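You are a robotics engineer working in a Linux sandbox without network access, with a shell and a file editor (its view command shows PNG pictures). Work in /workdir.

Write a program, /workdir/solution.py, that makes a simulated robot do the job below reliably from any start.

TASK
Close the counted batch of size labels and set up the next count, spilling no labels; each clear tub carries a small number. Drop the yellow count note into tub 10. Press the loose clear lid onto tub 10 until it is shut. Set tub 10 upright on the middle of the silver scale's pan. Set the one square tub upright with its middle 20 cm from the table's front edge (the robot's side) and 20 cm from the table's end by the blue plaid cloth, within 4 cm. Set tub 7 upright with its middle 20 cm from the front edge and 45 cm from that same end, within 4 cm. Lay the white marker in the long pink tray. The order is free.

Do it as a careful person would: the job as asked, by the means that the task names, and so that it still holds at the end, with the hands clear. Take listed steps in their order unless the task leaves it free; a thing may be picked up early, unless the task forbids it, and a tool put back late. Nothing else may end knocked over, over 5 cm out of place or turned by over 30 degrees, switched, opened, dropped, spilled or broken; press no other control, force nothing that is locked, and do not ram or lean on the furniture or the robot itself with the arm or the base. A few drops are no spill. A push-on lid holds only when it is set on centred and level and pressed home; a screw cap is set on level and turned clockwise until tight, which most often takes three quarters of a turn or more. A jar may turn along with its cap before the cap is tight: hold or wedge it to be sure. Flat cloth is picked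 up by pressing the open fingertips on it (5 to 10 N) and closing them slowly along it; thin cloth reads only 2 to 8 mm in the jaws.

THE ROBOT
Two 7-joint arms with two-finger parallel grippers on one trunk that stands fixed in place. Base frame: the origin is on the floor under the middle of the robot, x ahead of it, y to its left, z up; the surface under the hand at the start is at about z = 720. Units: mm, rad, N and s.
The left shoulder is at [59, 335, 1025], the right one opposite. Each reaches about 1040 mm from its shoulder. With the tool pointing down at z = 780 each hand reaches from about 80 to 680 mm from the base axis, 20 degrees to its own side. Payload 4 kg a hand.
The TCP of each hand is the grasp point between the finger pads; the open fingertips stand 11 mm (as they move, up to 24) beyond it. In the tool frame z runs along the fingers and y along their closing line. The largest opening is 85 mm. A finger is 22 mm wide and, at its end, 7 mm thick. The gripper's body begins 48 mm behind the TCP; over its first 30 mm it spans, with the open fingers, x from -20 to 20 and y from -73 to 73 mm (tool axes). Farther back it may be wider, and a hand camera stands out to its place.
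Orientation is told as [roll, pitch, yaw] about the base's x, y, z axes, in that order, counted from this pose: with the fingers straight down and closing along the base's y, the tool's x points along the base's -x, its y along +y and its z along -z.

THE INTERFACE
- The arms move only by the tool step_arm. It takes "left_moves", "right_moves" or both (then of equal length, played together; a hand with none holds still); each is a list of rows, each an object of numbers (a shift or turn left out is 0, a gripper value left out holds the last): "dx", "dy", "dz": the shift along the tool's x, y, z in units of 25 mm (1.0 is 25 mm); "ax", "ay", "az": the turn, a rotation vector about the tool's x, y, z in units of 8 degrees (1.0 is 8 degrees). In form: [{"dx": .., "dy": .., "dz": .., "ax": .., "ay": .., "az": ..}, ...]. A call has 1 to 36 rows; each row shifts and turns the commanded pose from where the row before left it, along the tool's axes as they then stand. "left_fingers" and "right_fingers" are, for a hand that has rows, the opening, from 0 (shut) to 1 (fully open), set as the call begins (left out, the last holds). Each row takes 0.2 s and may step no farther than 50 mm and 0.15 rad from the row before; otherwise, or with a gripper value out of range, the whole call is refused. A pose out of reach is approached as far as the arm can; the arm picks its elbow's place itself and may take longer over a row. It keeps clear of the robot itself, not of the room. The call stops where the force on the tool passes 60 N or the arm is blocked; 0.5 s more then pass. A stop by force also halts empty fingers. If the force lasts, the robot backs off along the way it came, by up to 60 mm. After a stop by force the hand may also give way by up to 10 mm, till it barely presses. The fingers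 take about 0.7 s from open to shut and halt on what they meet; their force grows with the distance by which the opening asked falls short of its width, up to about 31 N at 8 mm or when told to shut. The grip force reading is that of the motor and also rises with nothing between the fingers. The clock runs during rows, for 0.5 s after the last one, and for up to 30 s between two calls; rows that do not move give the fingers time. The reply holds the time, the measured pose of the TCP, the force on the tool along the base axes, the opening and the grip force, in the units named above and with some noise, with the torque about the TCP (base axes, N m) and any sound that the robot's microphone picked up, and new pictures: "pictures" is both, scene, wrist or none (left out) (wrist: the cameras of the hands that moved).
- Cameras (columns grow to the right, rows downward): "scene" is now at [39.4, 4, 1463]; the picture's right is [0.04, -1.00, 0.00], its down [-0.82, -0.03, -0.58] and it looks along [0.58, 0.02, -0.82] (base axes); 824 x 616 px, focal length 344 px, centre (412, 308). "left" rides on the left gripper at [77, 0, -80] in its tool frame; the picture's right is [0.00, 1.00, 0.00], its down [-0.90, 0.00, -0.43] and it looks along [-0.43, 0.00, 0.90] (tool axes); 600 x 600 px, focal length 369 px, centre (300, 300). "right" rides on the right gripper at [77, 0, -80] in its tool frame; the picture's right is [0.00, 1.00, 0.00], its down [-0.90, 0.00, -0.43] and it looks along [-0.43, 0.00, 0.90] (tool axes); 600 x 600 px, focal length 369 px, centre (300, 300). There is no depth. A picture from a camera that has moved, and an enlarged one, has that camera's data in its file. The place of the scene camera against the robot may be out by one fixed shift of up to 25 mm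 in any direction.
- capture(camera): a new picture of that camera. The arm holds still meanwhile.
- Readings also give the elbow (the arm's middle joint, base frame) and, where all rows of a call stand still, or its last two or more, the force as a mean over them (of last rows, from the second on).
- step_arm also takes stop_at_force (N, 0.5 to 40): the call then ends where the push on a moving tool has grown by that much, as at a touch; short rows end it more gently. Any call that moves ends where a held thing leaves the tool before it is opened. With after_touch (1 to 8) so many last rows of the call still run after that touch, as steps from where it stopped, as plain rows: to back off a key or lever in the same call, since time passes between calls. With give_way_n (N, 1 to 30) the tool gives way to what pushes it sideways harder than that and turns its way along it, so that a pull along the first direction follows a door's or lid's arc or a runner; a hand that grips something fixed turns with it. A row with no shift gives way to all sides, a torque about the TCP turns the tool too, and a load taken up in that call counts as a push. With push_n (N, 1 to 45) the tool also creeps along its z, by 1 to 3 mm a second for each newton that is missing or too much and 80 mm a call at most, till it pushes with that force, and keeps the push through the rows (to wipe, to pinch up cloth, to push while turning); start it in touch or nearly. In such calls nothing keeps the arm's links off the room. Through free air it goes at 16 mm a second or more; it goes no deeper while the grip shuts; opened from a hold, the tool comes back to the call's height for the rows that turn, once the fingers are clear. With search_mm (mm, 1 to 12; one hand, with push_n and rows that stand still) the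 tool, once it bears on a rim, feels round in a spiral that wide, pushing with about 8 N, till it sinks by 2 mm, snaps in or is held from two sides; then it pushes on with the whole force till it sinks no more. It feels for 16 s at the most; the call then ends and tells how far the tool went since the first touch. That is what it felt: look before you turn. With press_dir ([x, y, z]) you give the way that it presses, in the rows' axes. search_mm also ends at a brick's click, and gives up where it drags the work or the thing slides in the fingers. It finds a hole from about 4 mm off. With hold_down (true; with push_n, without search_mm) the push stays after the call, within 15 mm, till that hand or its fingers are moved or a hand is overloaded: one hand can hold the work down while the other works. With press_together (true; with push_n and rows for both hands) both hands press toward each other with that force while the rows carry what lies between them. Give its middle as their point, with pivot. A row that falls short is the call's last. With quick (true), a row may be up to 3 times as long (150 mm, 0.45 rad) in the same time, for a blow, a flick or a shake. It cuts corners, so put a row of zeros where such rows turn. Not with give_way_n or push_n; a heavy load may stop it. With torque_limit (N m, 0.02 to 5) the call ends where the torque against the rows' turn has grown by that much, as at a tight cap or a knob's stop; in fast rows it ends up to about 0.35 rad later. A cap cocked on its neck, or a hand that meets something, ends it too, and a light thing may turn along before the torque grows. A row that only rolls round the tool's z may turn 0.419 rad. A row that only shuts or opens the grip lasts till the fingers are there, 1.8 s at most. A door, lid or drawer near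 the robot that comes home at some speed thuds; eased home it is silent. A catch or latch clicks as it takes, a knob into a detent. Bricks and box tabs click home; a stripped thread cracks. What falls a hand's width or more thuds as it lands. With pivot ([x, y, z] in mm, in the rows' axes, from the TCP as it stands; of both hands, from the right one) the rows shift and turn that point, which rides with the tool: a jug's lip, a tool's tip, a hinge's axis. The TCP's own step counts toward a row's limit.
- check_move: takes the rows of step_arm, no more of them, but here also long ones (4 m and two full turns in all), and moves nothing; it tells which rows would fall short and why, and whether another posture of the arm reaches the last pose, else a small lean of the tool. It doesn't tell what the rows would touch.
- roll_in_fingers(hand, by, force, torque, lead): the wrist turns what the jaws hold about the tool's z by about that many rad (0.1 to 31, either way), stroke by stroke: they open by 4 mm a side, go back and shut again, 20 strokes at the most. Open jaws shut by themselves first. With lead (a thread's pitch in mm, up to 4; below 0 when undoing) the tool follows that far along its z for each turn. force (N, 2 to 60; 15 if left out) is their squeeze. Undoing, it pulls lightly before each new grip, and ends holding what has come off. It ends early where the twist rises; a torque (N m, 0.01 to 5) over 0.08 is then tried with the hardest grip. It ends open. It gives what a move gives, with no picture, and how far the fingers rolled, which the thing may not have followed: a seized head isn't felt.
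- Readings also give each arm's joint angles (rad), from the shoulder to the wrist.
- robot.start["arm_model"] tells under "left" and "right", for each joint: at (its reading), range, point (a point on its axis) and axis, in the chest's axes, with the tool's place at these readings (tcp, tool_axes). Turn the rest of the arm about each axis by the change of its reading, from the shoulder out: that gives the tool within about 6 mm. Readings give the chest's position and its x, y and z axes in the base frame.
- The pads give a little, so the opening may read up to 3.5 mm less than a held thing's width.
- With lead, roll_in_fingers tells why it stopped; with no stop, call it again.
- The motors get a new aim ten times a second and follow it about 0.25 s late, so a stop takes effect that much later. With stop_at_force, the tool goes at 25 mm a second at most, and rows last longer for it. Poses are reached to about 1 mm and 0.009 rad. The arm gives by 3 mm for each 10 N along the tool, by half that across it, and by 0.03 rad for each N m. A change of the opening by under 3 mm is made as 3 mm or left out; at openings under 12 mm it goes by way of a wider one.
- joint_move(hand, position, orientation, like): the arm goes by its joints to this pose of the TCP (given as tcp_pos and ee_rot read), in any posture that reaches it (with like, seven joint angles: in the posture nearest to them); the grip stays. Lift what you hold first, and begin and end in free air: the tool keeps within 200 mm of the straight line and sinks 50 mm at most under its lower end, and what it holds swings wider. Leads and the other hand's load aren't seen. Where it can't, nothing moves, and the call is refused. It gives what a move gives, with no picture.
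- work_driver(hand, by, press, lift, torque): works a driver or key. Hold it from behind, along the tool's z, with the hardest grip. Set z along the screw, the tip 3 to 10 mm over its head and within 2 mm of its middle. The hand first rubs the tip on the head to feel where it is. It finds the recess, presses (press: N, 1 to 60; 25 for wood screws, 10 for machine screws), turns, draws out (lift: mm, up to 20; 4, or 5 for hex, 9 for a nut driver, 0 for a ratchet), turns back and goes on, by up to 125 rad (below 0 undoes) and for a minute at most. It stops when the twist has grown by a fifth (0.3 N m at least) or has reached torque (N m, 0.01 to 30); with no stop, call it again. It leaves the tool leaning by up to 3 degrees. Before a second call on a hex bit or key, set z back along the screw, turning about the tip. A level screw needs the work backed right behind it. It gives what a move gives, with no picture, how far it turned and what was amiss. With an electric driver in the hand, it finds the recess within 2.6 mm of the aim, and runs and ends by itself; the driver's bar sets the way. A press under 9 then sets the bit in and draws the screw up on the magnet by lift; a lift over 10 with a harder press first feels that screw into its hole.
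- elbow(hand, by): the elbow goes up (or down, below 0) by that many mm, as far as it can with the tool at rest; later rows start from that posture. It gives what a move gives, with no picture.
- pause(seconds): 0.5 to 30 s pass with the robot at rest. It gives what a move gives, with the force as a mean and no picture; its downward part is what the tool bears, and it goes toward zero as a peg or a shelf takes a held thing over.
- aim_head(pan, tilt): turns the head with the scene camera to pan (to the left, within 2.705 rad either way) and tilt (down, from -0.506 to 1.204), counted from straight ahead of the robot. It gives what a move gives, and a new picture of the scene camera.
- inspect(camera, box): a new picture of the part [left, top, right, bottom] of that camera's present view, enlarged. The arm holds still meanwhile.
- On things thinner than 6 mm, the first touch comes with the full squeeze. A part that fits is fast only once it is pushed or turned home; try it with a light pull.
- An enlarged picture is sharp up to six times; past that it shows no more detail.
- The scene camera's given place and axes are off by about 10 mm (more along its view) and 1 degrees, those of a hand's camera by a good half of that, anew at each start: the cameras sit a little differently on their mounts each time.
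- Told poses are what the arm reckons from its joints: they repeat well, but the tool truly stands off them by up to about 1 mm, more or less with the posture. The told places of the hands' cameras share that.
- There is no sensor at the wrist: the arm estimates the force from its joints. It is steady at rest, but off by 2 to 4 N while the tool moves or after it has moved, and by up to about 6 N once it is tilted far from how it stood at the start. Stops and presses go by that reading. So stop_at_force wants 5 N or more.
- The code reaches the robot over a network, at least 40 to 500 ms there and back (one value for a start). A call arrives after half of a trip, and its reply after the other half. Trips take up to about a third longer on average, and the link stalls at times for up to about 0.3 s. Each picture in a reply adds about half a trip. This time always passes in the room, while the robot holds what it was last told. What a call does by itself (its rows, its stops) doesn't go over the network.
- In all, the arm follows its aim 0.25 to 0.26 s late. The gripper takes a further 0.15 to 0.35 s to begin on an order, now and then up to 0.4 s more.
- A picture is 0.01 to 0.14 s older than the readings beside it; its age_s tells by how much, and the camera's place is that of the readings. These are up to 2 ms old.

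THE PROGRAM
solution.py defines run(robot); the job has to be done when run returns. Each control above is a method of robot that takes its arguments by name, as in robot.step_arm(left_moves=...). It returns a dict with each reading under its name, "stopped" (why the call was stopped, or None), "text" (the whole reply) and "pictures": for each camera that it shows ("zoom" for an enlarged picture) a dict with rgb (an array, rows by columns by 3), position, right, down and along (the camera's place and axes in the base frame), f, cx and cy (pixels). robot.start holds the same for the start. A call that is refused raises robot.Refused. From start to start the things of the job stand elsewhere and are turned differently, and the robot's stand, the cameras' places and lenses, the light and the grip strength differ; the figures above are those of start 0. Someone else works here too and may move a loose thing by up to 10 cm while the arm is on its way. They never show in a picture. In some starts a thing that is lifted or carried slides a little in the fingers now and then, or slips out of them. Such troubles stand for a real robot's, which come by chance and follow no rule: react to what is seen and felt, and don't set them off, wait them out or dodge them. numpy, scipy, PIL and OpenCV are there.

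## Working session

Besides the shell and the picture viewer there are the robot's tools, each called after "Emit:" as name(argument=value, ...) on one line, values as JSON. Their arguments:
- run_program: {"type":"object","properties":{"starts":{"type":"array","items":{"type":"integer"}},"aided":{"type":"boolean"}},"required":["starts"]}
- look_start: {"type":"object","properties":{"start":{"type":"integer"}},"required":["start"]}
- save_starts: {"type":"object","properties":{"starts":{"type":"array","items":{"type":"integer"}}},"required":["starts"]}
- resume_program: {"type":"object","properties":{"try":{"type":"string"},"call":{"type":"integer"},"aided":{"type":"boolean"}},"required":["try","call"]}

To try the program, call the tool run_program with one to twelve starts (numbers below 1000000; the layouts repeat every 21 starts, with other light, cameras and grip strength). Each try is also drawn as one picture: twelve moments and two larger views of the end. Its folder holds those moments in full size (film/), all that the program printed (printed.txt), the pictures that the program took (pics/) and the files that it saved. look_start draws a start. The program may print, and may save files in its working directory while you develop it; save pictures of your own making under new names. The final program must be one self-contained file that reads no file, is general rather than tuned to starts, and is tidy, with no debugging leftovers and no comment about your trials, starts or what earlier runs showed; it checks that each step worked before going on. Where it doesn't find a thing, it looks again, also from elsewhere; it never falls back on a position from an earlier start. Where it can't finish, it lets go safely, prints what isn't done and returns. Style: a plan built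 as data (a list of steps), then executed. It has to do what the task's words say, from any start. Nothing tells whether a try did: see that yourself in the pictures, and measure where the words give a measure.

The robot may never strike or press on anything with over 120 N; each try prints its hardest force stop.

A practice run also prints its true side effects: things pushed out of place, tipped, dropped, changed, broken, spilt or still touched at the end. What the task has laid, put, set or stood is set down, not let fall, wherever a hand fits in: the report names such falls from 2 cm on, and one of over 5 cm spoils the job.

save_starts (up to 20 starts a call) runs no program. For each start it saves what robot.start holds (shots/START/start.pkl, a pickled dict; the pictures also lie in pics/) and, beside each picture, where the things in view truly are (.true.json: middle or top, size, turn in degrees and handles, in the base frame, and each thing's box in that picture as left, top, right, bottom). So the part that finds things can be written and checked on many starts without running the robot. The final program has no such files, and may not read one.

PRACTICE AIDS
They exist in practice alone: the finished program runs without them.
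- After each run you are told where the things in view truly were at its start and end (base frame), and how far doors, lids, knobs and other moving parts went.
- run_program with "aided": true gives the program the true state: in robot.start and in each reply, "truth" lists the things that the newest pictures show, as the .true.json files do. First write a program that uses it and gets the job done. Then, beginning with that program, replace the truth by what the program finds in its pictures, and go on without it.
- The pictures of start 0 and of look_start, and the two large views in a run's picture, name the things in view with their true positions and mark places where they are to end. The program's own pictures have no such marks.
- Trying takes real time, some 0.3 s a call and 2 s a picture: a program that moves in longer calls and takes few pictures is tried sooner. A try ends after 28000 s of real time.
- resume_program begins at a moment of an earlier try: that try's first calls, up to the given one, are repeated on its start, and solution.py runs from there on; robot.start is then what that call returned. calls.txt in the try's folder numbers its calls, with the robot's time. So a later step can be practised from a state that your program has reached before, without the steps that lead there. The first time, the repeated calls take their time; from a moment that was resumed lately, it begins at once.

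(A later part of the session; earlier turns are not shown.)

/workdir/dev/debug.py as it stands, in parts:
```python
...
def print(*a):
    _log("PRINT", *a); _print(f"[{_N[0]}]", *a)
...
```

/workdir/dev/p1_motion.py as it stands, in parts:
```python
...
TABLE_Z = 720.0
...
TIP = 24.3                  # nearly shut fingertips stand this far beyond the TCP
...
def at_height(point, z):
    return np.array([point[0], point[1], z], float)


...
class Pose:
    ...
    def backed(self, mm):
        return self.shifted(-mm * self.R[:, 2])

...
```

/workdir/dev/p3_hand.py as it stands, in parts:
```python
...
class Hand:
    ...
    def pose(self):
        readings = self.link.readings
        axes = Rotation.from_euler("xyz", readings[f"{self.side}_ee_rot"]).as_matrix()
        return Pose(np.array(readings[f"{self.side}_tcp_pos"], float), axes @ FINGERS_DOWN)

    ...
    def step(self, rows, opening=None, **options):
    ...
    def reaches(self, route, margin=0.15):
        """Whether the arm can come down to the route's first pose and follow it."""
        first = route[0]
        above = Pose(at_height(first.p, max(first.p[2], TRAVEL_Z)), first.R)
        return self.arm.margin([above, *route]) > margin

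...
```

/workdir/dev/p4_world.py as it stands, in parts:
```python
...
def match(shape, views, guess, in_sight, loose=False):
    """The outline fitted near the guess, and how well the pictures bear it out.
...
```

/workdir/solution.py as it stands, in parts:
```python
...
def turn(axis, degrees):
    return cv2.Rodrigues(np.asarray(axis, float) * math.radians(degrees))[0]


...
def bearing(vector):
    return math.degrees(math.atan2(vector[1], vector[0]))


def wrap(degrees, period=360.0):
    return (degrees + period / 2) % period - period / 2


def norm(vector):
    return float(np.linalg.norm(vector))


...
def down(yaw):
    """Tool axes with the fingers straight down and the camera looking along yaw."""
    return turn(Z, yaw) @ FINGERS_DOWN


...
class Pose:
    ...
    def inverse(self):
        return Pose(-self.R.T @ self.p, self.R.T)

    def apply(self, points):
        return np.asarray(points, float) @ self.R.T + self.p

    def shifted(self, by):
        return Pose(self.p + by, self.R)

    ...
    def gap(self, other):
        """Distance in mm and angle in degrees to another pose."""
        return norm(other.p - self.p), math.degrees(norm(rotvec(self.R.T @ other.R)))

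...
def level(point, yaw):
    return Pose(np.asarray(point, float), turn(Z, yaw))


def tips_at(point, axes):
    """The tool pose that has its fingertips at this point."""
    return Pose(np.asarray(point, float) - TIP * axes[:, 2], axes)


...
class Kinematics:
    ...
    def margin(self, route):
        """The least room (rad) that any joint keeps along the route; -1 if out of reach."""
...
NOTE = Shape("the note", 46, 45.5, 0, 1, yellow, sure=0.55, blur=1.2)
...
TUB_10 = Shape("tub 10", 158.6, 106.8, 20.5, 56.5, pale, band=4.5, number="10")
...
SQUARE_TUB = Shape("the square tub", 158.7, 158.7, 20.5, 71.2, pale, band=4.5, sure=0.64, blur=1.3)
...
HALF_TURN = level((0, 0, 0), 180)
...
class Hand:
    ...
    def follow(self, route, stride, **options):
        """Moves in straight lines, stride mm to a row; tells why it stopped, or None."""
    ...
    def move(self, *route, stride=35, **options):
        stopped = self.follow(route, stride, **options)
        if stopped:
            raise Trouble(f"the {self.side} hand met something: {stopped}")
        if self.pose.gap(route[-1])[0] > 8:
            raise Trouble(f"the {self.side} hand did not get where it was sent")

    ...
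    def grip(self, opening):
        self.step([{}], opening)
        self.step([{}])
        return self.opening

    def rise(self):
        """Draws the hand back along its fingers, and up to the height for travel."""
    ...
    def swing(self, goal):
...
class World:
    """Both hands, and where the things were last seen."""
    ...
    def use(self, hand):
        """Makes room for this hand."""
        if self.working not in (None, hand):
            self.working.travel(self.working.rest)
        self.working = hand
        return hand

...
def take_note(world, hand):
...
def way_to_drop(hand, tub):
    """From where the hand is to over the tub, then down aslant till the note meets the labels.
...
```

Emit:
resume_program(try="037_start2022", call=77, aided=true)

```text
start 2022: the program ran to its end; ended at 171 s after 22 calls; force stops 0; side effects: tub stock tipped; tub stock on the floor; spilled 12 ml or g; something was spilt; picture: runs/040_start2022/film.png
truly, at the start (base frame, mm): count note middle [540.0, 260.0, 721.0], its own corners [[511.0, 273.0, 722.0], [526.0, 232.0, 722.0], [569.0, 247.0, 720.0], [554.0, 288.0, 720.0]], 100% lying open; number 10 tub middle [474.0, 54.0, 749.0], turned -67.0 degrees; kitchen scale pan top [488.0, -300.0, 738.0], turned -90.0 degrees; marker pen middle [734.0, 8.0, 727.0], turned -37.0 degrees; pen tray top [625.0, -235.0, 724.0], turned -90.0 degrees; number 7 tub middle [828.0, -84.0, 742.0], turned -101.0 degrees; square number 8 tub middle [750.0, 206.0, 756.0], turned -90.0 degrees; kitchen scale middle [470.0, -300.0, 729.0], turned -90.0 degrees; tub lid middle [500.0, -120.0, 723.0], turned -90.0 degrees; kitchen scale tare button middle [384.0, -355.0, 739.0], slid to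 -0.0 (shut 0.0, open 2.0); long pink tray middle [625.0, -235.0, 725.0], turned -90.0 degrees; count slip middle [626.0, -53.0, 724.0], its own corners [[615.0, -45.0, 725.0], [620.0, -66.0, 725.0], [638.0, -62.0, 725.0], [633.0, -40.0, 725.0]], 100% lying open; filled mailing bag middle [720.0, -413.0, 765.0]; xxxl size label middle [697.0, 243.0, 727.0], its own corners [[703.0, 256.0, 725.0], [689.0, 254.0, 725.0], [692.0, 230.0, 727.0], [706.0, 232.0, 728.0]], 100% lying open; xxxl size label middle [700.0, 214.0, 729.0], its own corners [[709.0, 224.0, 730.0], [695.0, 227.0, 729.0], [691.0, 203.0, 728.0], [704.0, 201.0, 730.0]], 100% lying open; xxxl size label middle [705.0, 236.0, 730.0], its own corners [[709.0, 222.0, 731.0], [718.0, 232.0, 733.0], [702.0, 249.0, 728.0], [692.0, 239.0, 728.0]], 100% lying open
truly, at the end (base frame, mm): count note middle [221.0, -24.0, 47.0], its own corners [[211.0, 6.0, 46.0], [251.0, -13.0, 46.0], [231.0, -55.0, 46.0], [191.0, -36.0, 46.0]], 100% lying open; number 10 tub middle [295.0, -87.0, 54.0], turned -53.0 degrees; kitchen scale pan top [488.0, -300.0, 738.0], turned -90.0 degrees; marker pen middle [734.0, 8.0, 727.0], turned -37.0 degrees; pen tray top [625.0, -235.0, 724.0], turned -90.0 degrees; number 7 tub middle [828.0, -84.0, 742.0], turned -101.0 degrees; square number 8 tub middle [750.0, 206.0, 756.0], turned -90.0 degrees; count slip middle [626.0, -53.0, 724.0], its own corners [[615.0, -45.0, 725.0], [620.0, -66.0, 725.0], [638.0, -62.0, 725.0], [633.0, -40.0, 725.0]], 100% lying open; tub lid middle [500.0, -120.0, 723.0], turned -90.0 degrees; tape tag middle [683.0, -40.0, 721.0], turned -72.0 degrees; long pink tray middle [625.0, -235.0, 725.0], turned -90.0 degrees; kitchen scale tare button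 middle [384.0, -355.0, 739.0], slid to -0.0 (shut 0.0, open 2.0); clear plastic bag middle [854.0, 48.0, 752.0]; kitchen scale middle [470.0, -300.0, 729.0], turned -90.0 degrees; number 6 tub middle [879.0, 204.0, 753.0], turned -90.0 degrees; filled mailing bag middle [720.0, -413.0, 765.0]
truly, parts that move: kitchen scale tare button slides from 0 (shut) to 2 (open) mm: -0 at the start, -0 to -0 on the way, -0 at the end
0 t167 tub 430,55,-69 -8,-26,23 32,-12,11 19,31,17 -21,18,28
1 t167 tub 380,56,-70 -8,-26,23 32,-12,11 19,31,17 -21,18,28
2 t167 tub 329,56,-70 -8,-26,23 32,-12,12 18,32,16 -22,18,28
3 t167 tub 261,56,-72 -9,-23,-2 27,-10,-23 21,32,-5 -15,18,15
4 t167 tub 208,43,-89 9,-27,-153 19,-6,-191 38,27,-166 28,7,-129
5 t167 tub 174,4,-110 -15,-25,-512 -38,-9,-546 -19,32,-538 4,16,-504
6 t167 tub 235,-20,-78 18,-30,-674 -17,-4,-674 11,33,-674 46,7,-674
7 t167 tub 283,-57,-59 29,-91,-674 5,-54,-674 44,-28,-674 68,-65,-674
8 t167 tub 295,-100,-49 -6,-135,-674 -24,-95,-674 19,-76,-674 37,-117,-674
9 t167 tub 298,-100,-53 6,-137,-674 -15,-98,-674 26,-76,-674 47,-116,-674
10 t167 tub 295,-87,-52 9,-125,-674 -11,-85,-674 31,-65,-674 51,-104,-674
11 t167 tub 296,-88,-53 11,-126,-674 -9,-87,-674 32,-65,-674 53,-105,-674
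12 t167 tub 296,-87,-53 12,-125,-674 -9,-86,-674 33,-65,-674 53,-104,-674
13 t167 tub 296,-88,-53 11,-126,-674 -9,-87,-674 32,-65,-674 53,-105,-674
14 t167 tub 296,-87,-53 12,-125,-674 -9,-86,-674 33,-65,-674 53,-104,-674
15 t167 tub 296,-87,-53 12,-125,-674 -9,-86,-674 33,-65,-674 53,-104,-674
16 t167 tub 296,-87,-53 12,-125,-674 -9,-86,-674 33,-65,-674 53,-104,-674
17 t167 tub 296,-87,-53 12,-125,-674 -9,-86,-674 33,-65,-674 53,-104,-674
18 t167 tub 296,-87,-53 12,-125,-674 -9,-86,-674 33,-65,-674 53,-104,-674
19 t167 tub 296,-87,-53 12,-125,-674 -9,-86,-674 33,-65,-674 53,-104,-674
20 t167 tub 296,-87,-53 12,-125,-674 -9,-86,-674 33,-65,-674 53,-104,-674
21 t167 tub 295,-87,-53 11,-125,-674 -9,-86,-674 32,-64,-674 52,-103,-674
```

```bash
cd /workdir && cat > dev/q17.py <<'EOF'
import re,glob,sys,os
for d in sorted(glob.glob('/workdir/runs/0[23]*_start*')):
    f=d+'/log.txt'
    if not os.path.exists(f): continue
    L=open(f).read().split('\n'); t=0; best={}; order=[]; marks=[]
    for l in L:
        m=re.match(r'\[(\d+)\] t(\d+) ',l)
        if m: t=int(m[2])
        if m and "'left_fingers': 0.21" in l: order.append((int(m[1]),'DROP',t))
        if 'snap' in l and m: order.append((int(m[1]),'SNAP',t))
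        m=re.match(r'\[(\d+)\] +fit (tub 10|tub 10 with its lid) \[ *([-\d.]+) +([-\d.]+) +([-\d.]+) *\] yaw ([-\d.]+) tilt \S+ s ([\d.]+) v ([\d.]+)',l)
        if m and float(m[7])>0.7:
            k=int(m[1])
            if k not in best or best[k][0]<float(m[7]): best[k]=(float(m[7]),t,float(m[3]),float(m[4]),float(m[5]),float(m[6]))
    if not any(o[1]=='DROP' for o in order): continue
    ev=sorted([(k,'%s@%d'%(n,t)) for k,n,t in order]+[(k,v) for k,v in best.items()],key=lambda e:e[0])
    out=[];prev=None; d0=[o for o in order if o[1]=='DROP'][0]
    for k,v in ev:
        if isinstance(v,str): out.append(v[:4]); continue
        if prev and k>d0[0]:
            dd=((v[2]-prev[2])**2+(v[3]-prev[3])**2)**.5
            out.append('%ds:%s'%(v[1]-d0[2],'%.1f'%dd if dd<150 else 'MOV'))
        prev=v
    print(os.path.basename(d),' '.join(out[:12]))
EOF
python3 dev/q17.py
```

```text
033_start17 DROP 11s:3.9 17s:0.4 56s:2.0 SNAP 168s:0.6 179s:0.3 204s:MOV 295s:1.1
033_start2 DROP 10s:0.8 29s:1.3 53s:0.6 SNAP 138s:1.4 143s:0.3 167s:MOV 361s:1.0
033_start4 DROP 9s:8.1 21s:1.3 44s:1.0 SNAP 136s:0.2 147s:1.8 172s:MOV 271s:0.2
033_start5 DROP 10s:2.8 20s:1.3 42s:0.9 SNAP 127s:2.7 138s:0.8 163s:MOV 427s:0.8
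033_start6 DROP 11s:3.2 26s:0.5 50s:0.3 SNAP 147s:1.1 158s:0.0 185s:MOV 391s:0.3
035_start1051 DROP 10s:0.4 17s:0.1 91s:28.3 118s:1.8 SNAP 245s:2.5 256s:0.8 279s:MOV 391s:0.5
035_start1055 DROP 11s:25.8 22s:0.3 47s:1.3 SNAP 147s:1.8 151s:0.2 178s:MOV 274s:1.1
035_start1057 DROP 8s:1.3 16s:0.1 55s:0.9 SNAP 189s:1.7 198s:0.6 309s:MOV
035_start1058 DROP 12s:28.8 22s:0.2 58s:1.2 SNAP 162s:1.7 174s:1.3 205s:MOV 219s:1.9 227s:1.3 232s:6.0 239s:5.9
035_start1059 DROP 10s:0.6 28s:1.6 52s:0.4 SNAP 143s:0.9 149s:0.9 172s:MOV DROP 292s:1.3
037_start2016 DROP 11s:26.7 23s:0.8 47s:1.1 SNAP 134s:1.1 145s:1.4 176s:MOV 287s:0.2
037_start2018 DROP 11s:0.4 33s:0.5 62s:0.6 SNAP 169s:1.1 178s:0.4 207s:MOV 315s:0.6
037_start2019 DROP 8s:4.4 17s:145.7 208s:MOV
037_start2020 DROP 11s:12.2 26s:0.2 53s:0.2 SNAP 161s:1.8 166s:0.5 196s:MOV 301s:0.4
037_start2022 DROP 349s:85.2 363s:MOV
037_start2026 DROP 9s:1.3 21s:0.1 48s:0.6 86s:0.5 SNAP 182s:3.1 189s:0.1 217s:MOV 316s:0.5
```

```bash
cd /workdir && cat > dev/xfast.py <<'EOF'
# aided shortcuts: the note into the hand by truth
np.set_printoptions(precision=1, suppress=True, linewidth=200)
_O=[]
def out(*a): _O.append(' '.join(str(x) for x in a))
def truth_of(w,name):
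    return next((t for t in w.link.readings['truth'] if t['name']==name),None)
def tubpose(w):
    t=truth_of(w,'number 10 tub'); return t and level((*t['centre'][:2],776.5),t['yaw']-90)
def notepose(w):
    n=truth_of(w,'count note'); c=np.array(n['own_corners']); return level((*c.mean(0)[:2],721),bearing(c[1]-c[0]))
def fast_world(robot):
    w=World(robot); s=truth_of(w,'kitchen scale')['centre']
    w.table=level((s[0]-140,s[1]+800,720),0); w.side=1
    w.where[TUB_10]=tubpose(w); w.where[NOTE]=notepose(w)
    q=truth_of(w,'square number 8 tub'); w.where[SQUARE_TUB]=level((*q['centre'][:2],791),0)
    def locate(shape,hand=None):
        if shape is NOTE:
            h=w.use(hand); h.rise()
            w.link('capture',camera='left')
            if not truth_of(w,'count note'): w.link('capture',camera='scene')
            if truth_of(w,'count note'): w.where[NOTE]=notepose(w)
        return w.where[shape]
    w.locate=locate; w.confirm=lambda shape,hand: w.where[shape]
    globals()['fit']=lambda shape,views,pose,*a: pose
    w.hands[1].swing(w.hands[1].rest)
    return w
def see(w):
    w.link('capture',camera='left'); t=tubpose(w)
    if t is None: w.link('capture',camera='scene'); t=tubpose(w)
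    n=truth_of(w,'count note')
    return t,(None if n is None or t is None else t.inverse().apply(n['own_corners'])+[0,0,56.5])
def fmt(c): return '-' if c is None else ' '.join('%d,%d,%d'%tuple(np.round(p)) for p in c)
def hide(w):
    h=w.hands[0]; h.rise(); h.swing(Pose(np.array([200,700,1040.]),down(90))); w.link('aim_head',pan=2.6,tilt=-0.5)
def finish():
    open('x.txt','w').write('\n'.join(_O)+'\n')
def run(robot):
    import traceback
    try:
        w=fast_world(robot); h=w.hands[0]; take_note(w,h)
        h.move(way_to_drop(h,w.where[TUB_10])[1],stride=25)
        t,_=see(w); trial(w,h,t); hide(w)
    except Exception: out(traceback.format_exc()); print('EXC')
    finally: finish()
def drop_way(h,tub,lean,tips):
    ways=[]
    for end,flip in product((tub,tub@HALF_TURN),(90,-90)):
        drop=end@tips_at(tips,turn(Y,lean)@down(flip))
        ways.append(([h.pose,end@tips_at(76*Z,down(flip)),drop.shifted(55*Z),drop],end,flip))
    ways.sort(key=lambda way: way[0][0].gap(way[0][1])[1])
    return max(ways,key=lambda way: min(h.arm.margin(way[0]),0.25))
def leash(w,h,end,flip,t0,total=50):
    mid=end@tips_at((0,0,-18),down(flip)); now=lambda: w.link.readings['time_s']-t0
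    h.follow([mid],10); prev=end; ev=[]; k=0
    while now()<total:
        t,c=see(w)
        if t is None: ev.append('%.0f:GONE'%now()); break
        d=norm(t.p-prev.p); prev=t
        if d>1.5: ev.append('%.0f:%.0f'%(now(),d))
        if d>1.5 or k%8==0: out('  t%.0f'%now(),(end.inverse()@t).p[:2],fmt(None if c is None else c*([1,1,1] if abs(wrap(t.yaw-end.yaw))<90 else [-1,-1,1])))
        off=t.p-end.p
        if norm(off)>25:
            h.follow([mid.shifted(-off*0.7),mid],10); ev.append('push'); prev=see(w)[0] or prev; ev.append('(%.0f)'%norm(prev.p-end.p))
        w.link('pause',seconds=1.0 if now()<15 else 3.0); k+=1
    out('EVENTS',' '.join(ev))
EOF
cat > dev/xa.py <<'EOF'
def trial(w,h,tub):
    way,end,flip=drop_way(h,tub,39,(8,0,-8.5))
    h.move(*way[1:3],stride=25); h.move(way[3],stride=10,stop_at_force=8)
    h.taken_at=None; t0=w.link.readings['time_s']; h.grip(18)
    leash(w,h,end,flip,t0)
EOF
cat > dev/xf.sh <<'EOF'
#!/bin/sh
cd /workdir; cat dev/p[0-9]_*.py dev/xfast.py "$@" > solution.py
EOF
chmod +x dev/xf.sh; dev/xf.sh dev/xa.py; python3 -c "import ast;ast.parse(open('/workdir/solution.py').read())"
```

```text
(no output)
```

Emit:
run_program(starts=[3,6,0,5], aided=true)

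```text
start 3: the program ran to its end; ended at 120 s after 60 calls; force stops 0; side effects: none; picture: runs/041_start3/film.png
truly, at the start (base frame, mm): count note middle [490.0, 310.0, 721.0], its own corners [[461.0, 323.0, 722.0], [476.0, 282.0, 722.0], [519.0, 297.0, 720.0], [504.0, 338.0, 720.0]], 100% lying open; number 10 tub middle [378.0, 97.0, 749.0], turned -96.0 degrees; kitchen scale pan top [438.0, -250.0, 738.0], turned -90.0 degrees; marker pen middle [684.0, 58.0, 727.0], turned -37.0 degrees; pen tray top [575.0, -185.0, 724.0], turned -90.0 degrees; number 7 tub middle [778.0, -34.0, 742.0], turned -101.0 degrees; square number 8 tub middle [700.0, 256.0, 756.0], turned -90.0 degrees; tub lid middle [450.0, -70.0, 723.0], turned -90.0 degrees; kitchen scale middle [420.0, -250.0, 729.0], turned -90.0 degrees; long pink tray middle [575.0, -185.0, 725.0], turned -90.0 degrees; kitchen scale tare button middle [334.0, -305.0, 739.0], slid to -0.0 (shut 0.0, open 2.0); xxxl size label middle [648.0, 293.0, 727.0], its own corners [[653.0, 306.0, 725.0], [639.0, 304.0, 725.0], [642.0, 280.0, 727.0], [656.0, 282.0, 728.0]], 100% lying open; xxxl size label middle [655.0, 286.0, 730.0], its own corners [[659.0, 272.0, 731.0], [668.0, 282.0, 733.0], [652.0, 299.0, 728.0], [642.0, 289.0, 728.0]], 100% lying open; xxxl size label middle [650.0, 264.0, 729.0], its own corners [[659.0, 274.0, 730.0], [645.0, 277.0, 729.0], [641.0, 253.0, 728.0], [654.0, 251.0, 730.0]], 100% lying open; xxxl size label middle [664.0, 306.0, 728.0], its own corners [[653.0, 315.0, 727.0], [651.0, 301.0, 728.0], [674.0, 297.0, 729.0], [677.0, 310.0, 728.0]], 100% lying open; xxxl size label middle [657.0, 258.0, 731.0], its own corners [[649.0, 247.0, 732.0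], [643.0, 259.0, 732.0], [665.0, 269.0, 730.0], [671.0, 256.0, 730.0]], 100% lying open
truly, at the end (base frame, mm): count note middle [363.0, 104.0, 740.0], its own corners [[382.0, 78.0, 739.0], [338.0, 85.0, 739.0], [345.0, 130.0, 739.0], [389.0, 124.0, 739.0]], 100% lying open; number 10 tub middle [373.0, 101.0, 749.0], turned -97.0 degrees; filled mailing bag middle [670.0, -363.0, 765.0]
truly, parts that move: kitchen scale tare button slides from 0 (shut) to 2 (open) mm: -0 at the start, -0 to -0 on the way, -0 at the end

start 6: the program ran to its end; ended at 0 s after 0 calls; force stops 0; side effects: none; picture: runs/041_start6/film.png
truly, at the start (base frame, mm): count note middle [540.0, 260.0, 721.0], its own corners [[511.0, 273.0, 722.0], [526.0, 232.0, 722.0], [569.0, 247.0, 720.0], [554.0, 288.0, 720.0]], 100% lying open; number 10 tub middle [474.0, 54.0, 749.0], turned -67.0 degrees; kitchen scale pan top [488.0, -300.0, 738.0], turned -90.0 degrees; marker pen middle [734.0, 8.0, 727.0], turned -37.0 degrees; pen tray top [626.0, -235.0, 724.0], turned -90.0 degrees; number 7 tub middle [828.0, -84.0, 742.0], turned -101.0 degrees; square number 8 tub middle [749.0, 207.0, 756.0], turned -90.0 degrees; xxxl size label middle [692.0, 182.0, 728.0], its own corners [[698.0, 194.0, 730.0], [686.0, 194.0, 725.0], [685.0, 170.0, 726.0], [698.0, 170.0, 733.0]], 100% lying open; xxxl size label middle [700.0, 214.0, 729.0], its own corners [[709.0, 224.0, 730.0], [695.0, 227.0, 729.0], [691.0, 203.0, 728.0], [704.0, 201.0, 730.0]], 100% lying open; xxxl size label middle [698.0, 174.0, 729.0], its own corners [[694.0, 187.0, 727.0], [707.0, 185.0, 731.0], [703.0, 161.0, 731.0], [690.0, 163.0, 728.0]], 100% lying open; xxxl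 size label middle [699.0, 176.0, 728.0], its own corners [[709.0, 167.0, 730.0], [712.0, 181.0, 730.0], [690.0, 186.0, 725.0], [687.0, 172.0, 725.0]], 100% lying open; xxl size label middle [701.0, 198.0, 727.0], its own corners [[703.0, 184.0, 726.0], [690.0, 190.0, 725.0], [699.0, 212.0, 728.0], [712.0, 206.0, 728.0]], 100% lying open; xxxl size label middle [707.0, 208.0, 731.0], its own corners [[699.0, 197.0, 732.0], [693.0, 210.0, 732.0], [715.0, 219.0, 730.0], [721.0, 206.0, 730.0]], 100% lying open; xxxl size label middle [697.0, 243.0, 727.0], its own corners [[703.0, 256.0, 725.0], [689.0, 254.0, 725.0], [692.0, 230.0, 727.0], [706.0, 232.0, 728.0]], 100% lying open; xxxl size label middle [705.0, 236.0, 730.0], its own corners [[709.0, 222.0, 731.0], [718.0, 232.0, 733.0], [702.0, 249.0, 728.0], [692.0, 239.0, 728.0]], 100% lying open; xxxl size label middle [711.0, 207.0, 732.0], its own corners [[698.0, 205.0, 733.0], [707.0, 194.0, 734.0], [725.0, 210.0, 730.0], [715.0, 221.0, 731.0]], 100% lying open
truly, at the end (base frame, mm): count note middle [540.0, 260.0, 721.0], its own corners [[511.0, 273.0, 722.0], [526.0, 232.0, 722.0], [569.0, 247.0, 720.0], [554.0, 288.0, 720.0]], 100% lying open; number 10 tub middle [474.0, 54.0, 749.0], turned -67.0 degrees; kitchen scale pan top [488.0, -300.0, 738.0], turned -90.0 degrees; marker pen middle [734.0, 8.0, 727.0], turned -37.0 degrees; pen tray top [626.0, -235.0, 724.0], turned -90.0 degrees; number 7 tub middle [828.0, -84.0, 742.0], turned -101.0 degrees; square number 8 tub middle [749.0, 207.0, 756.0], turned -90.0 degrees; xxxl size label middle [692.0, 182.0, 728.0], its own corners [[698.0, 194.0, 730.0], [686.0, 194.0, 725.0], [685.0, 170.0, 726.0], [698.0, 170.0, 733.0]], 100% lying open; xxxl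 size label middle [700.0, 214.0, 729.0], its own corners [[709.0, 224.0, 730.0], [695.0, 227.0, 729.0], [691.0, 203.0, 728.0], [704.0, 201.0, 730.0]], 100% lying open; xxxl size label middle [698.0, 174.0, 729.0], its own corners [[694.0, 187.0, 727.0], [707.0, 185.0, 731.0], [703.0, 161.0, 731.0], [690.0, 163.0, 728.0]], 100% lying open; xxxl size label middle [699.0, 176.0, 728.0], its own corners [[709.0, 167.0, 730.0], [712.0, 181.0, 730.0], [690.0, 186.0, 725.0], [687.0, 172.0, 725.0]], 100% lying open; xxl size label middle [701.0, 198.0, 727.0], its own corners [[703.0, 184.0, 726.0], [690.0, 190.0, 725.0], [699.0, 212.0, 728.0], [712.0, 206.0, 728.0]], 100% lying open; xxxl size label middle [707.0, 208.0, 731.0], its own corners [[699.0, 197.0, 732.0], [693.0, 210.0, 732.0], [715.0, 219.0, 730.0], [721.0, 206.0, 730.0]], 100% lying open; xxxl size label middle [697.0, 243.0, 727.0], its own corners [[703.0, 256.0, 725.0], [689.0, 254.0, 725.0], [692.0, 230.0, 727.0], [706.0, 232.0, 728.0]], 100% lying open; xxxl size label middle [705.0, 236.0, 730.0], its own corners [[709.0, 222.0, 731.0], [718.0, 232.0, 733.0], [702.0, 249.0, 728.0], [692.0, 239.0, 728.0]], 100% lying open; xxxl size label middle [711.0, 207.0, 732.0], its own corners [[698.0, 205.0, 733.0], [707.0, 194.0, 734.0], [725.0, 210.0, 730.0], [715.0, 221.0, 731.0]], 100% lying open
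EXC

start 0: the program ran to its end; ended at 0 s after 0 calls; force stops 0; side effects: none; picture: runs/041_start0/film.png
truly, at the start (base frame, mm): count note middle [490.0, 260.0, 721.0], its own corners [[461.0, 273.0, 722.0], [476.0, 232.0, 722.0], [519.0, 247.0, 720.0], [504.0, 288.0, 720.0]], 100% lying open; number 10 tub middle [490.0, 40.0, 749.0], turned -90.0 degrees; kitchen scale pan top [438.0, -300.0, 738.0], turned -90.0 degrees; marker pen middle [684.0, 8.0, 727.0], turned -37.0 degrees; pen tray top [575.0, -299.0, 724.0], turned 92.0 degrees; number 7 tub middle [778.0, -84.0, 742.0], turned -101.0 degrees; square number 8 tub middle [700.0, 206.0, 756.0], turned -90.0 degrees; xxxl size label middle [642.0, 182.0, 728.0], its own corners [[648.0, 194.0, 730.0], [636.0, 193.0, 725.0], [635.0, 170.0, 726.0], [648.0, 170.0, 733.0]], 100% lying open; xxxl size label middle [648.0, 174.0, 729.0], its own corners [[644.0, 187.0, 727.0], [657.0, 185.0, 731.0], [653.0, 161.0, 731.0], [640.0, 163.0, 728.0]], 100% lying open; xxxl size label middle [649.0, 176.0, 728.0], its own corners [[659.0, 167.0, 730.0], [662.0, 181.0, 730.0], [640.0, 185.0, 725.0], [637.0, 172.0, 725.0]], 100% lying open; xxxl size label middle [650.0, 214.0, 729.0], its own corners [[659.0, 224.0, 730.0], [645.0, 227.0, 729.0], [641.0, 203.0, 728.0], [654.0, 201.0, 730.0]], 100% lying open; xxl size label middle [651.0, 198.0, 727.0], its own corners [[653.0, 184.0, 726.0], [640.0, 190.0, 725.0], [649.0, 212.0, 728.0], [662.0, 206.0, 728.0]], 100% lying open; xxxl size label middle [657.0, 208.0, 731.0], its own corners [[649.0, 197.0, 732.0], [643.0, 209.0, 732.0], [665.0, 219.0, 730.0], [671.0, 206.0, 730.0]], 100% lying open; xxxl size label middle [661.0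, 207.0, 732.0], its own corners [[648.0, 205.0, 733.0], [657.0, 194.0, 734.0], [675.0, 210.0, 730.0], [665.0, 221.0, 731.0]], 100% lying open; xxxl size label middle [656.0, 165.0, 727.0], its own corners [[665.0, 175.0, 728.0], [652.0, 178.0, 726.0], [647.0, 155.0, 726.0], [660.0, 152.0, 727.0]], 100% lying open; xxxl size label middle [659.0, 199.0, 729.0], its own corners [[661.0, 185.0, 729.0], [649.0, 190.0, 729.0], [657.0, 213.0, 729.0], [670.0, 207.0, 729.0]], 100% lying open
truly, at the end (base frame, mm): count note middle [490.0, 260.0, 721.0], its own corners [[461.0, 273.0, 722.0], [476.0, 232.0, 722.0], [519.0, 247.0, 720.0], [504.0, 288.0, 720.0]], 100% lying open; number 10 tub middle [490.0, 40.0, 749.0], turned -90.0 degrees; kitchen scale pan top [438.0, -300.0, 738.0], turned -90.0 degrees; marker pen middle [684.0, 8.0, 727.0], turned -37.0 degrees; pen tray top [575.0, -299.0, 724.0], turned 92.0 degrees; number 7 tub middle [778.0, -84.0, 742.0], turned -101.0 degrees; square number 8 tub middle [700.0, 206.0, 756.0], turned -90.0 degrees; xxxl size label middle [642.0, 182.0, 728.0], its own corners [[648.0, 194.0, 730.0], [636.0, 193.0, 725.0], [635.0, 170.0, 726.0], [648.0, 170.0, 733.0]], 100% lying open; xxxl size label middle [648.0, 174.0, 729.0], its own corners [[644.0, 187.0, 727.0], [657.0, 185.0, 731.0], [653.0, 161.0, 731.0], [640.0, 163.0, 728.0]], 100% lying open; xxxl size label middle [649.0, 176.0, 728.0], its own corners [[659.0, 167.0, 730.0], [662.0, 181.0, 730.0], [640.0, 185.0, 725.0], [637.0, 172.0, 725.0]], 100% lying open; xxxl size label middle [650.0, 214.0, 729.0], its own corners [[659.0, 224.0, 730.0], [645.0, 227.0, 729.0], [641.0, 203.0, 728.0], [654.0, 201.0, 730.0]], 100% lying open; xxl size label middle [651.0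, 198.0, 727.0], its own corners [[653.0, 184.0, 726.0], [640.0, 190.0, 725.0], [649.0, 212.0, 728.0], [662.0, 206.0, 728.0]], 100% lying open; xxxl size label middle [657.0, 208.0, 731.0], its own corners [[649.0, 197.0, 732.0], [643.0, 209.0, 732.0], [665.0, 219.0, 730.0], [671.0, 206.0, 730.0]], 100% lying open; xxxl size label middle [661.0, 207.0, 732.0], its own corners [[648.0, 205.0, 733.0], [657.0, 194.0, 734.0], [675.0, 210.0, 730.0], [665.0, 221.0, 731.0]], 100% lying open; xxxl size label middle [656.0, 165.0, 727.0], its own corners [[665.0, 175.0, 728.0], [652.0, 178.0, 726.0], [647.0, 155.0, 726.0], [660.0, 152.0, 727.0]], 100% lying open; xxxl size label middle [659.0, 199.0, 729.0], its own corners [[661.0, 185.0, 729.0], [649.0, 190.0, 729.0], [657.0, 213.0, 729.0], [670.0, 207.0, 729.0]], 100% lying open
EXC

start 5: the program ran to its end; ended at 115 s after 62 calls; force stops 0; side effects: none; picture: runs/041_start5/film.png
truly, at the start (base frame, mm): count note middle [540.0, 210.0, 721.0], its own corners [[511.0, 223.0, 722.0], [526.0, 182.0, 722.0], [569.0, 197.0, 720.0], [554.0, 238.0, 720.0]], 100% lying open; number 10 tub middle [495.0, -28.0, 749.0], turned -91.0 degrees; kitchen scale pan top [488.0, -350.0, 738.0], turned -90.0 degrees; marker pen middle [734.0, -42.0, 727.0], turned -37.0 degrees; pen tray top [625.0, -285.0, 724.0], turned -90.0 degrees; number 7 tub middle [828.0, -134.0, 742.0], turned -101.0 degrees; square number 8 tub middle [750.0, 156.0, 756.0], turned -90.0 degrees; kitchen scale middle [470.0, -350.0, 729.0], turned -90.0 degrees; tub lid middle [500.0, -170.0, 723.0], turned -90.0 degrees; kitchen scale tare button middle [384.0, -405.0, 739.0], slid to -0.0 (shut 0.0, open 2.0); long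 pink tray middle [625.0, -285.0, 725.0], turned -90.0 degrees; count slip middle [626.0, -103.0, 724.0], its own corners [[615.0, -95.0, 725.0], [620.0, -116.0, 725.0], [638.0, -112.0, 725.0], [633.0, -90.0, 725.0]], 100% lying open; xxxl size label middle [692.0, 132.0, 728.0], its own corners [[698.0, 144.0, 730.0], [686.0, 143.0, 725.0], [685.0, 120.0, 726.0], [698.0, 120.0, 733.0]], 100% lying open; xxxl size label middle [698.0, 124.0, 729.0], its own corners [[694.0, 137.0, 727.0], [707.0, 135.0, 731.0], [703.0, 111.0, 731.0], [690.0, 113.0, 728.0]], 100% lying open; xxxl size label middle [700.0, 164.0, 729.0], its own corners [[709.0, 174.0, 730.0], [695.0, 177.0, 729.0], [691.0, 153.0, 728.0], [704.0, 151.0, 730.0]], 100% lying open; xxxl size label middle [707.0, 158.0, 731.0], its own corners [[699.0, 147.0, 732.0], [693.0, 159.0, 732.0], [715.0, 169.0, 730.0], [721.0, 156.0, 730.0]], 100% lying open
truly, at the end (base frame, mm): count note middle [510.0, -13.0, 745.0], its own corners [[483.0, 3.0, 743.0], [524.0, 14.0, 734.0], [538.0, -29.0, 745.0], [496.0, -40.0, 754.0]], 100% lying open; number 10 tub middle [510.0, -20.0, 749.0], turned -89.0 degrees; square number 8 tub middle [750.0, 156.0, 756.0], turned -90.0 degrees; kitchen scale tare button middle [384.0, -405.0, 739.0], slid to -0.0 (shut 0.0, open 2.0); kitchen scale middle [470.0, -350.0, 729.0], turned -90.0 degrees; filled mailing bag middle [720.0, -463.0, 765.0]
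truly, parts that move: kitchen scale tare button slides from 0 (shut) to 2 (open) mm: -0 at the start, -0 to -0 on the way, -0 at the end
```

```bash
cd /workdir && cat runs/041_start3/x.txt runs/041_start5/x.txt; python3 - <<'EOF'
s=open('/workdir/dev/xfast.py').read()
s=s.replace("s=truth_of(w,'kitchen scale')['centre']\n    w.table=level((s[0]-140,s[1]+800,720),0)","s=truth_of(w,'count note')['centre']\n    w.table=level((s[0]-210,s[1]+240,720),0)")
open('/workdir/dev/xfast.py','w').write(s)
EOF
```

```text
  t6 [-5.4  3.5] 12,-22,19 -33,-20,19 -31,25,19 13,25,19
  t27 [-5.4  3.5] 12,-22,19 -33,-20,19 -31,25,19 13,25,19
EVENTS 6:6
  t6 [-14.9  -8.3] 27,-20,25 -14,-33,14 -29,10,24 12,22,34
  t24 [-14.9  -8.3] 27,-21,24 -15,-33,15 -28,9,24 13,21,34
EVENTS 6:17
```

```bash
cd /workdir && ls runs/041_start3/pics | tail -30 | tr '\n' ' '; python3 - <<'EOF'
import glob,cv2,numpy as np
ims=[]
for r in ('041_start3','041_start5'):
    fs=sorted(glob.glob(f'/workdir/runs/{r}/pics/*left.png'))
    for f in (fs[-18],fs[-1]): ims.append(cv2.imread(f))
cv2.imwrite('/workdir/my/a.png',np.vstack([np.hstack(ims[:2]),np.hstack(ims[2:])]))
EOF
```

```text
039_left.json 039_left.png 041_left.json 041_left.png 043_left.json 043_left.png 046_left.json 046_left.png 048_left.json 048_left.png 050_left.json 050_left.png 053_left.json 053_left.png 055_left.json 055_left.png 058_left.json 058_left.png 060_left.json 060_left.png 063_left.json 063_left.png 065_left.json 065_left.png 068_left.json 068_left.png 070_left.json 070_left.png 076_scene.json 076_scene.png 
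```

View /workdir/my/a.png

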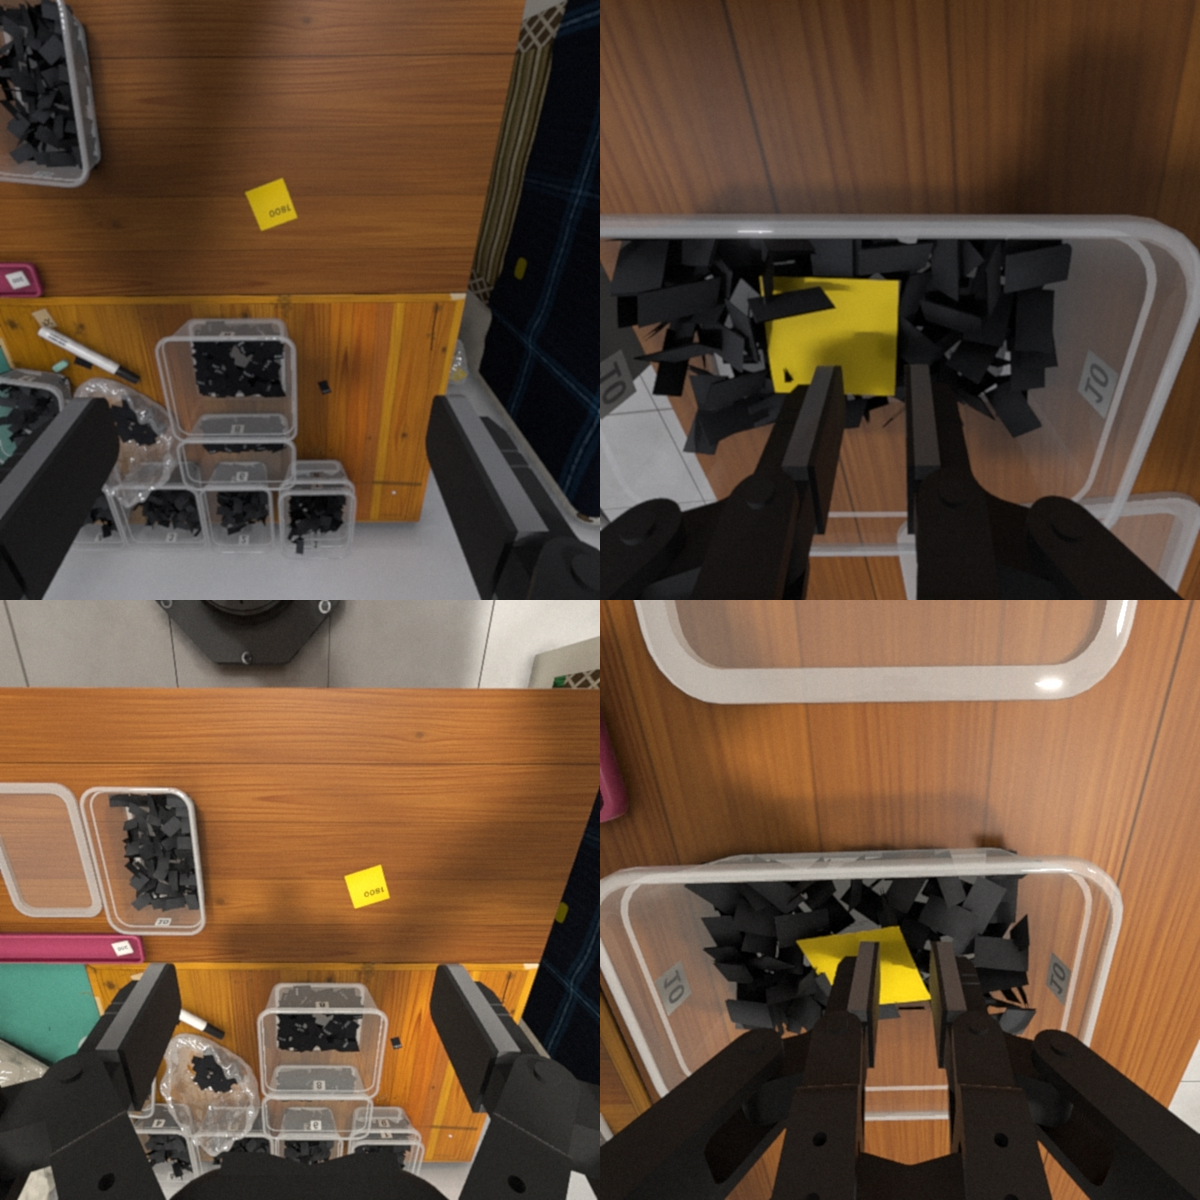

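```bash
cd /workdir && cat >> dev/xfast.py <<'EOF'
DEPTH=14
def note_pinch(world, hand, table, point):
    out = world.side * table.R[:, 1]
    for skew in (0, 8, 16):
        axes = turn(Z, skew * world.side) @ turn(np.cross(Z, out), 62) @ down(table.yaw + 180)
        pinch = tips_at(at_height(point + (23-DEPTH) * out, TABLE_Z + 2), axes)
        route = [pinch.backed(40).shifted(70 * Z), pinch.backed(40), pinch]
        if hand.reaches(route):
            return route
    return None
def held(w,h):
    w.link('capture',camera='left'); n=truth_of(w,'count note')
    c=h.pose.inverse().apply(n['own_corners'])-TIP*Z if n else None
    out('held',fmt(c)); return c
EOF
cat > dev/xa.py <<'EOF'
DEPTH=8; LEAN=42; EDGE=20; XT=0; OPEN_TO=18
def trial(w,h,tub):
    c=held(w,h); beyond=c[:,2].max() if c is not None else 46-DEPTH
    zt=EDGE+beyond*math.cos(math.radians(LEAN))-56.5
    way,end,flip=drop_way(h,tub,LEAN,(XT,0,zt))
    h.move(*way[1:3],stride=25); h.move(way[3],stride=10,stop_at_force=8)
    def s(tag):
        t,c=see(w); out(' ',tag,(end.inverse()@t).p[:2],fmt(None if c is None else c*([1,1,1] if abs(wrap(t.yaw-end.yaw))<90 else [-1,-1,1])))
    s('low')
    h.taken_at=None; t0=w.link.readings['time_s']; h.step([{}],OPEN_TO); s('open')
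    leash(w,h,end,flip,t0,30)
EOF
dev/xf.sh dev/xa.py
```

```text
(no output)
```

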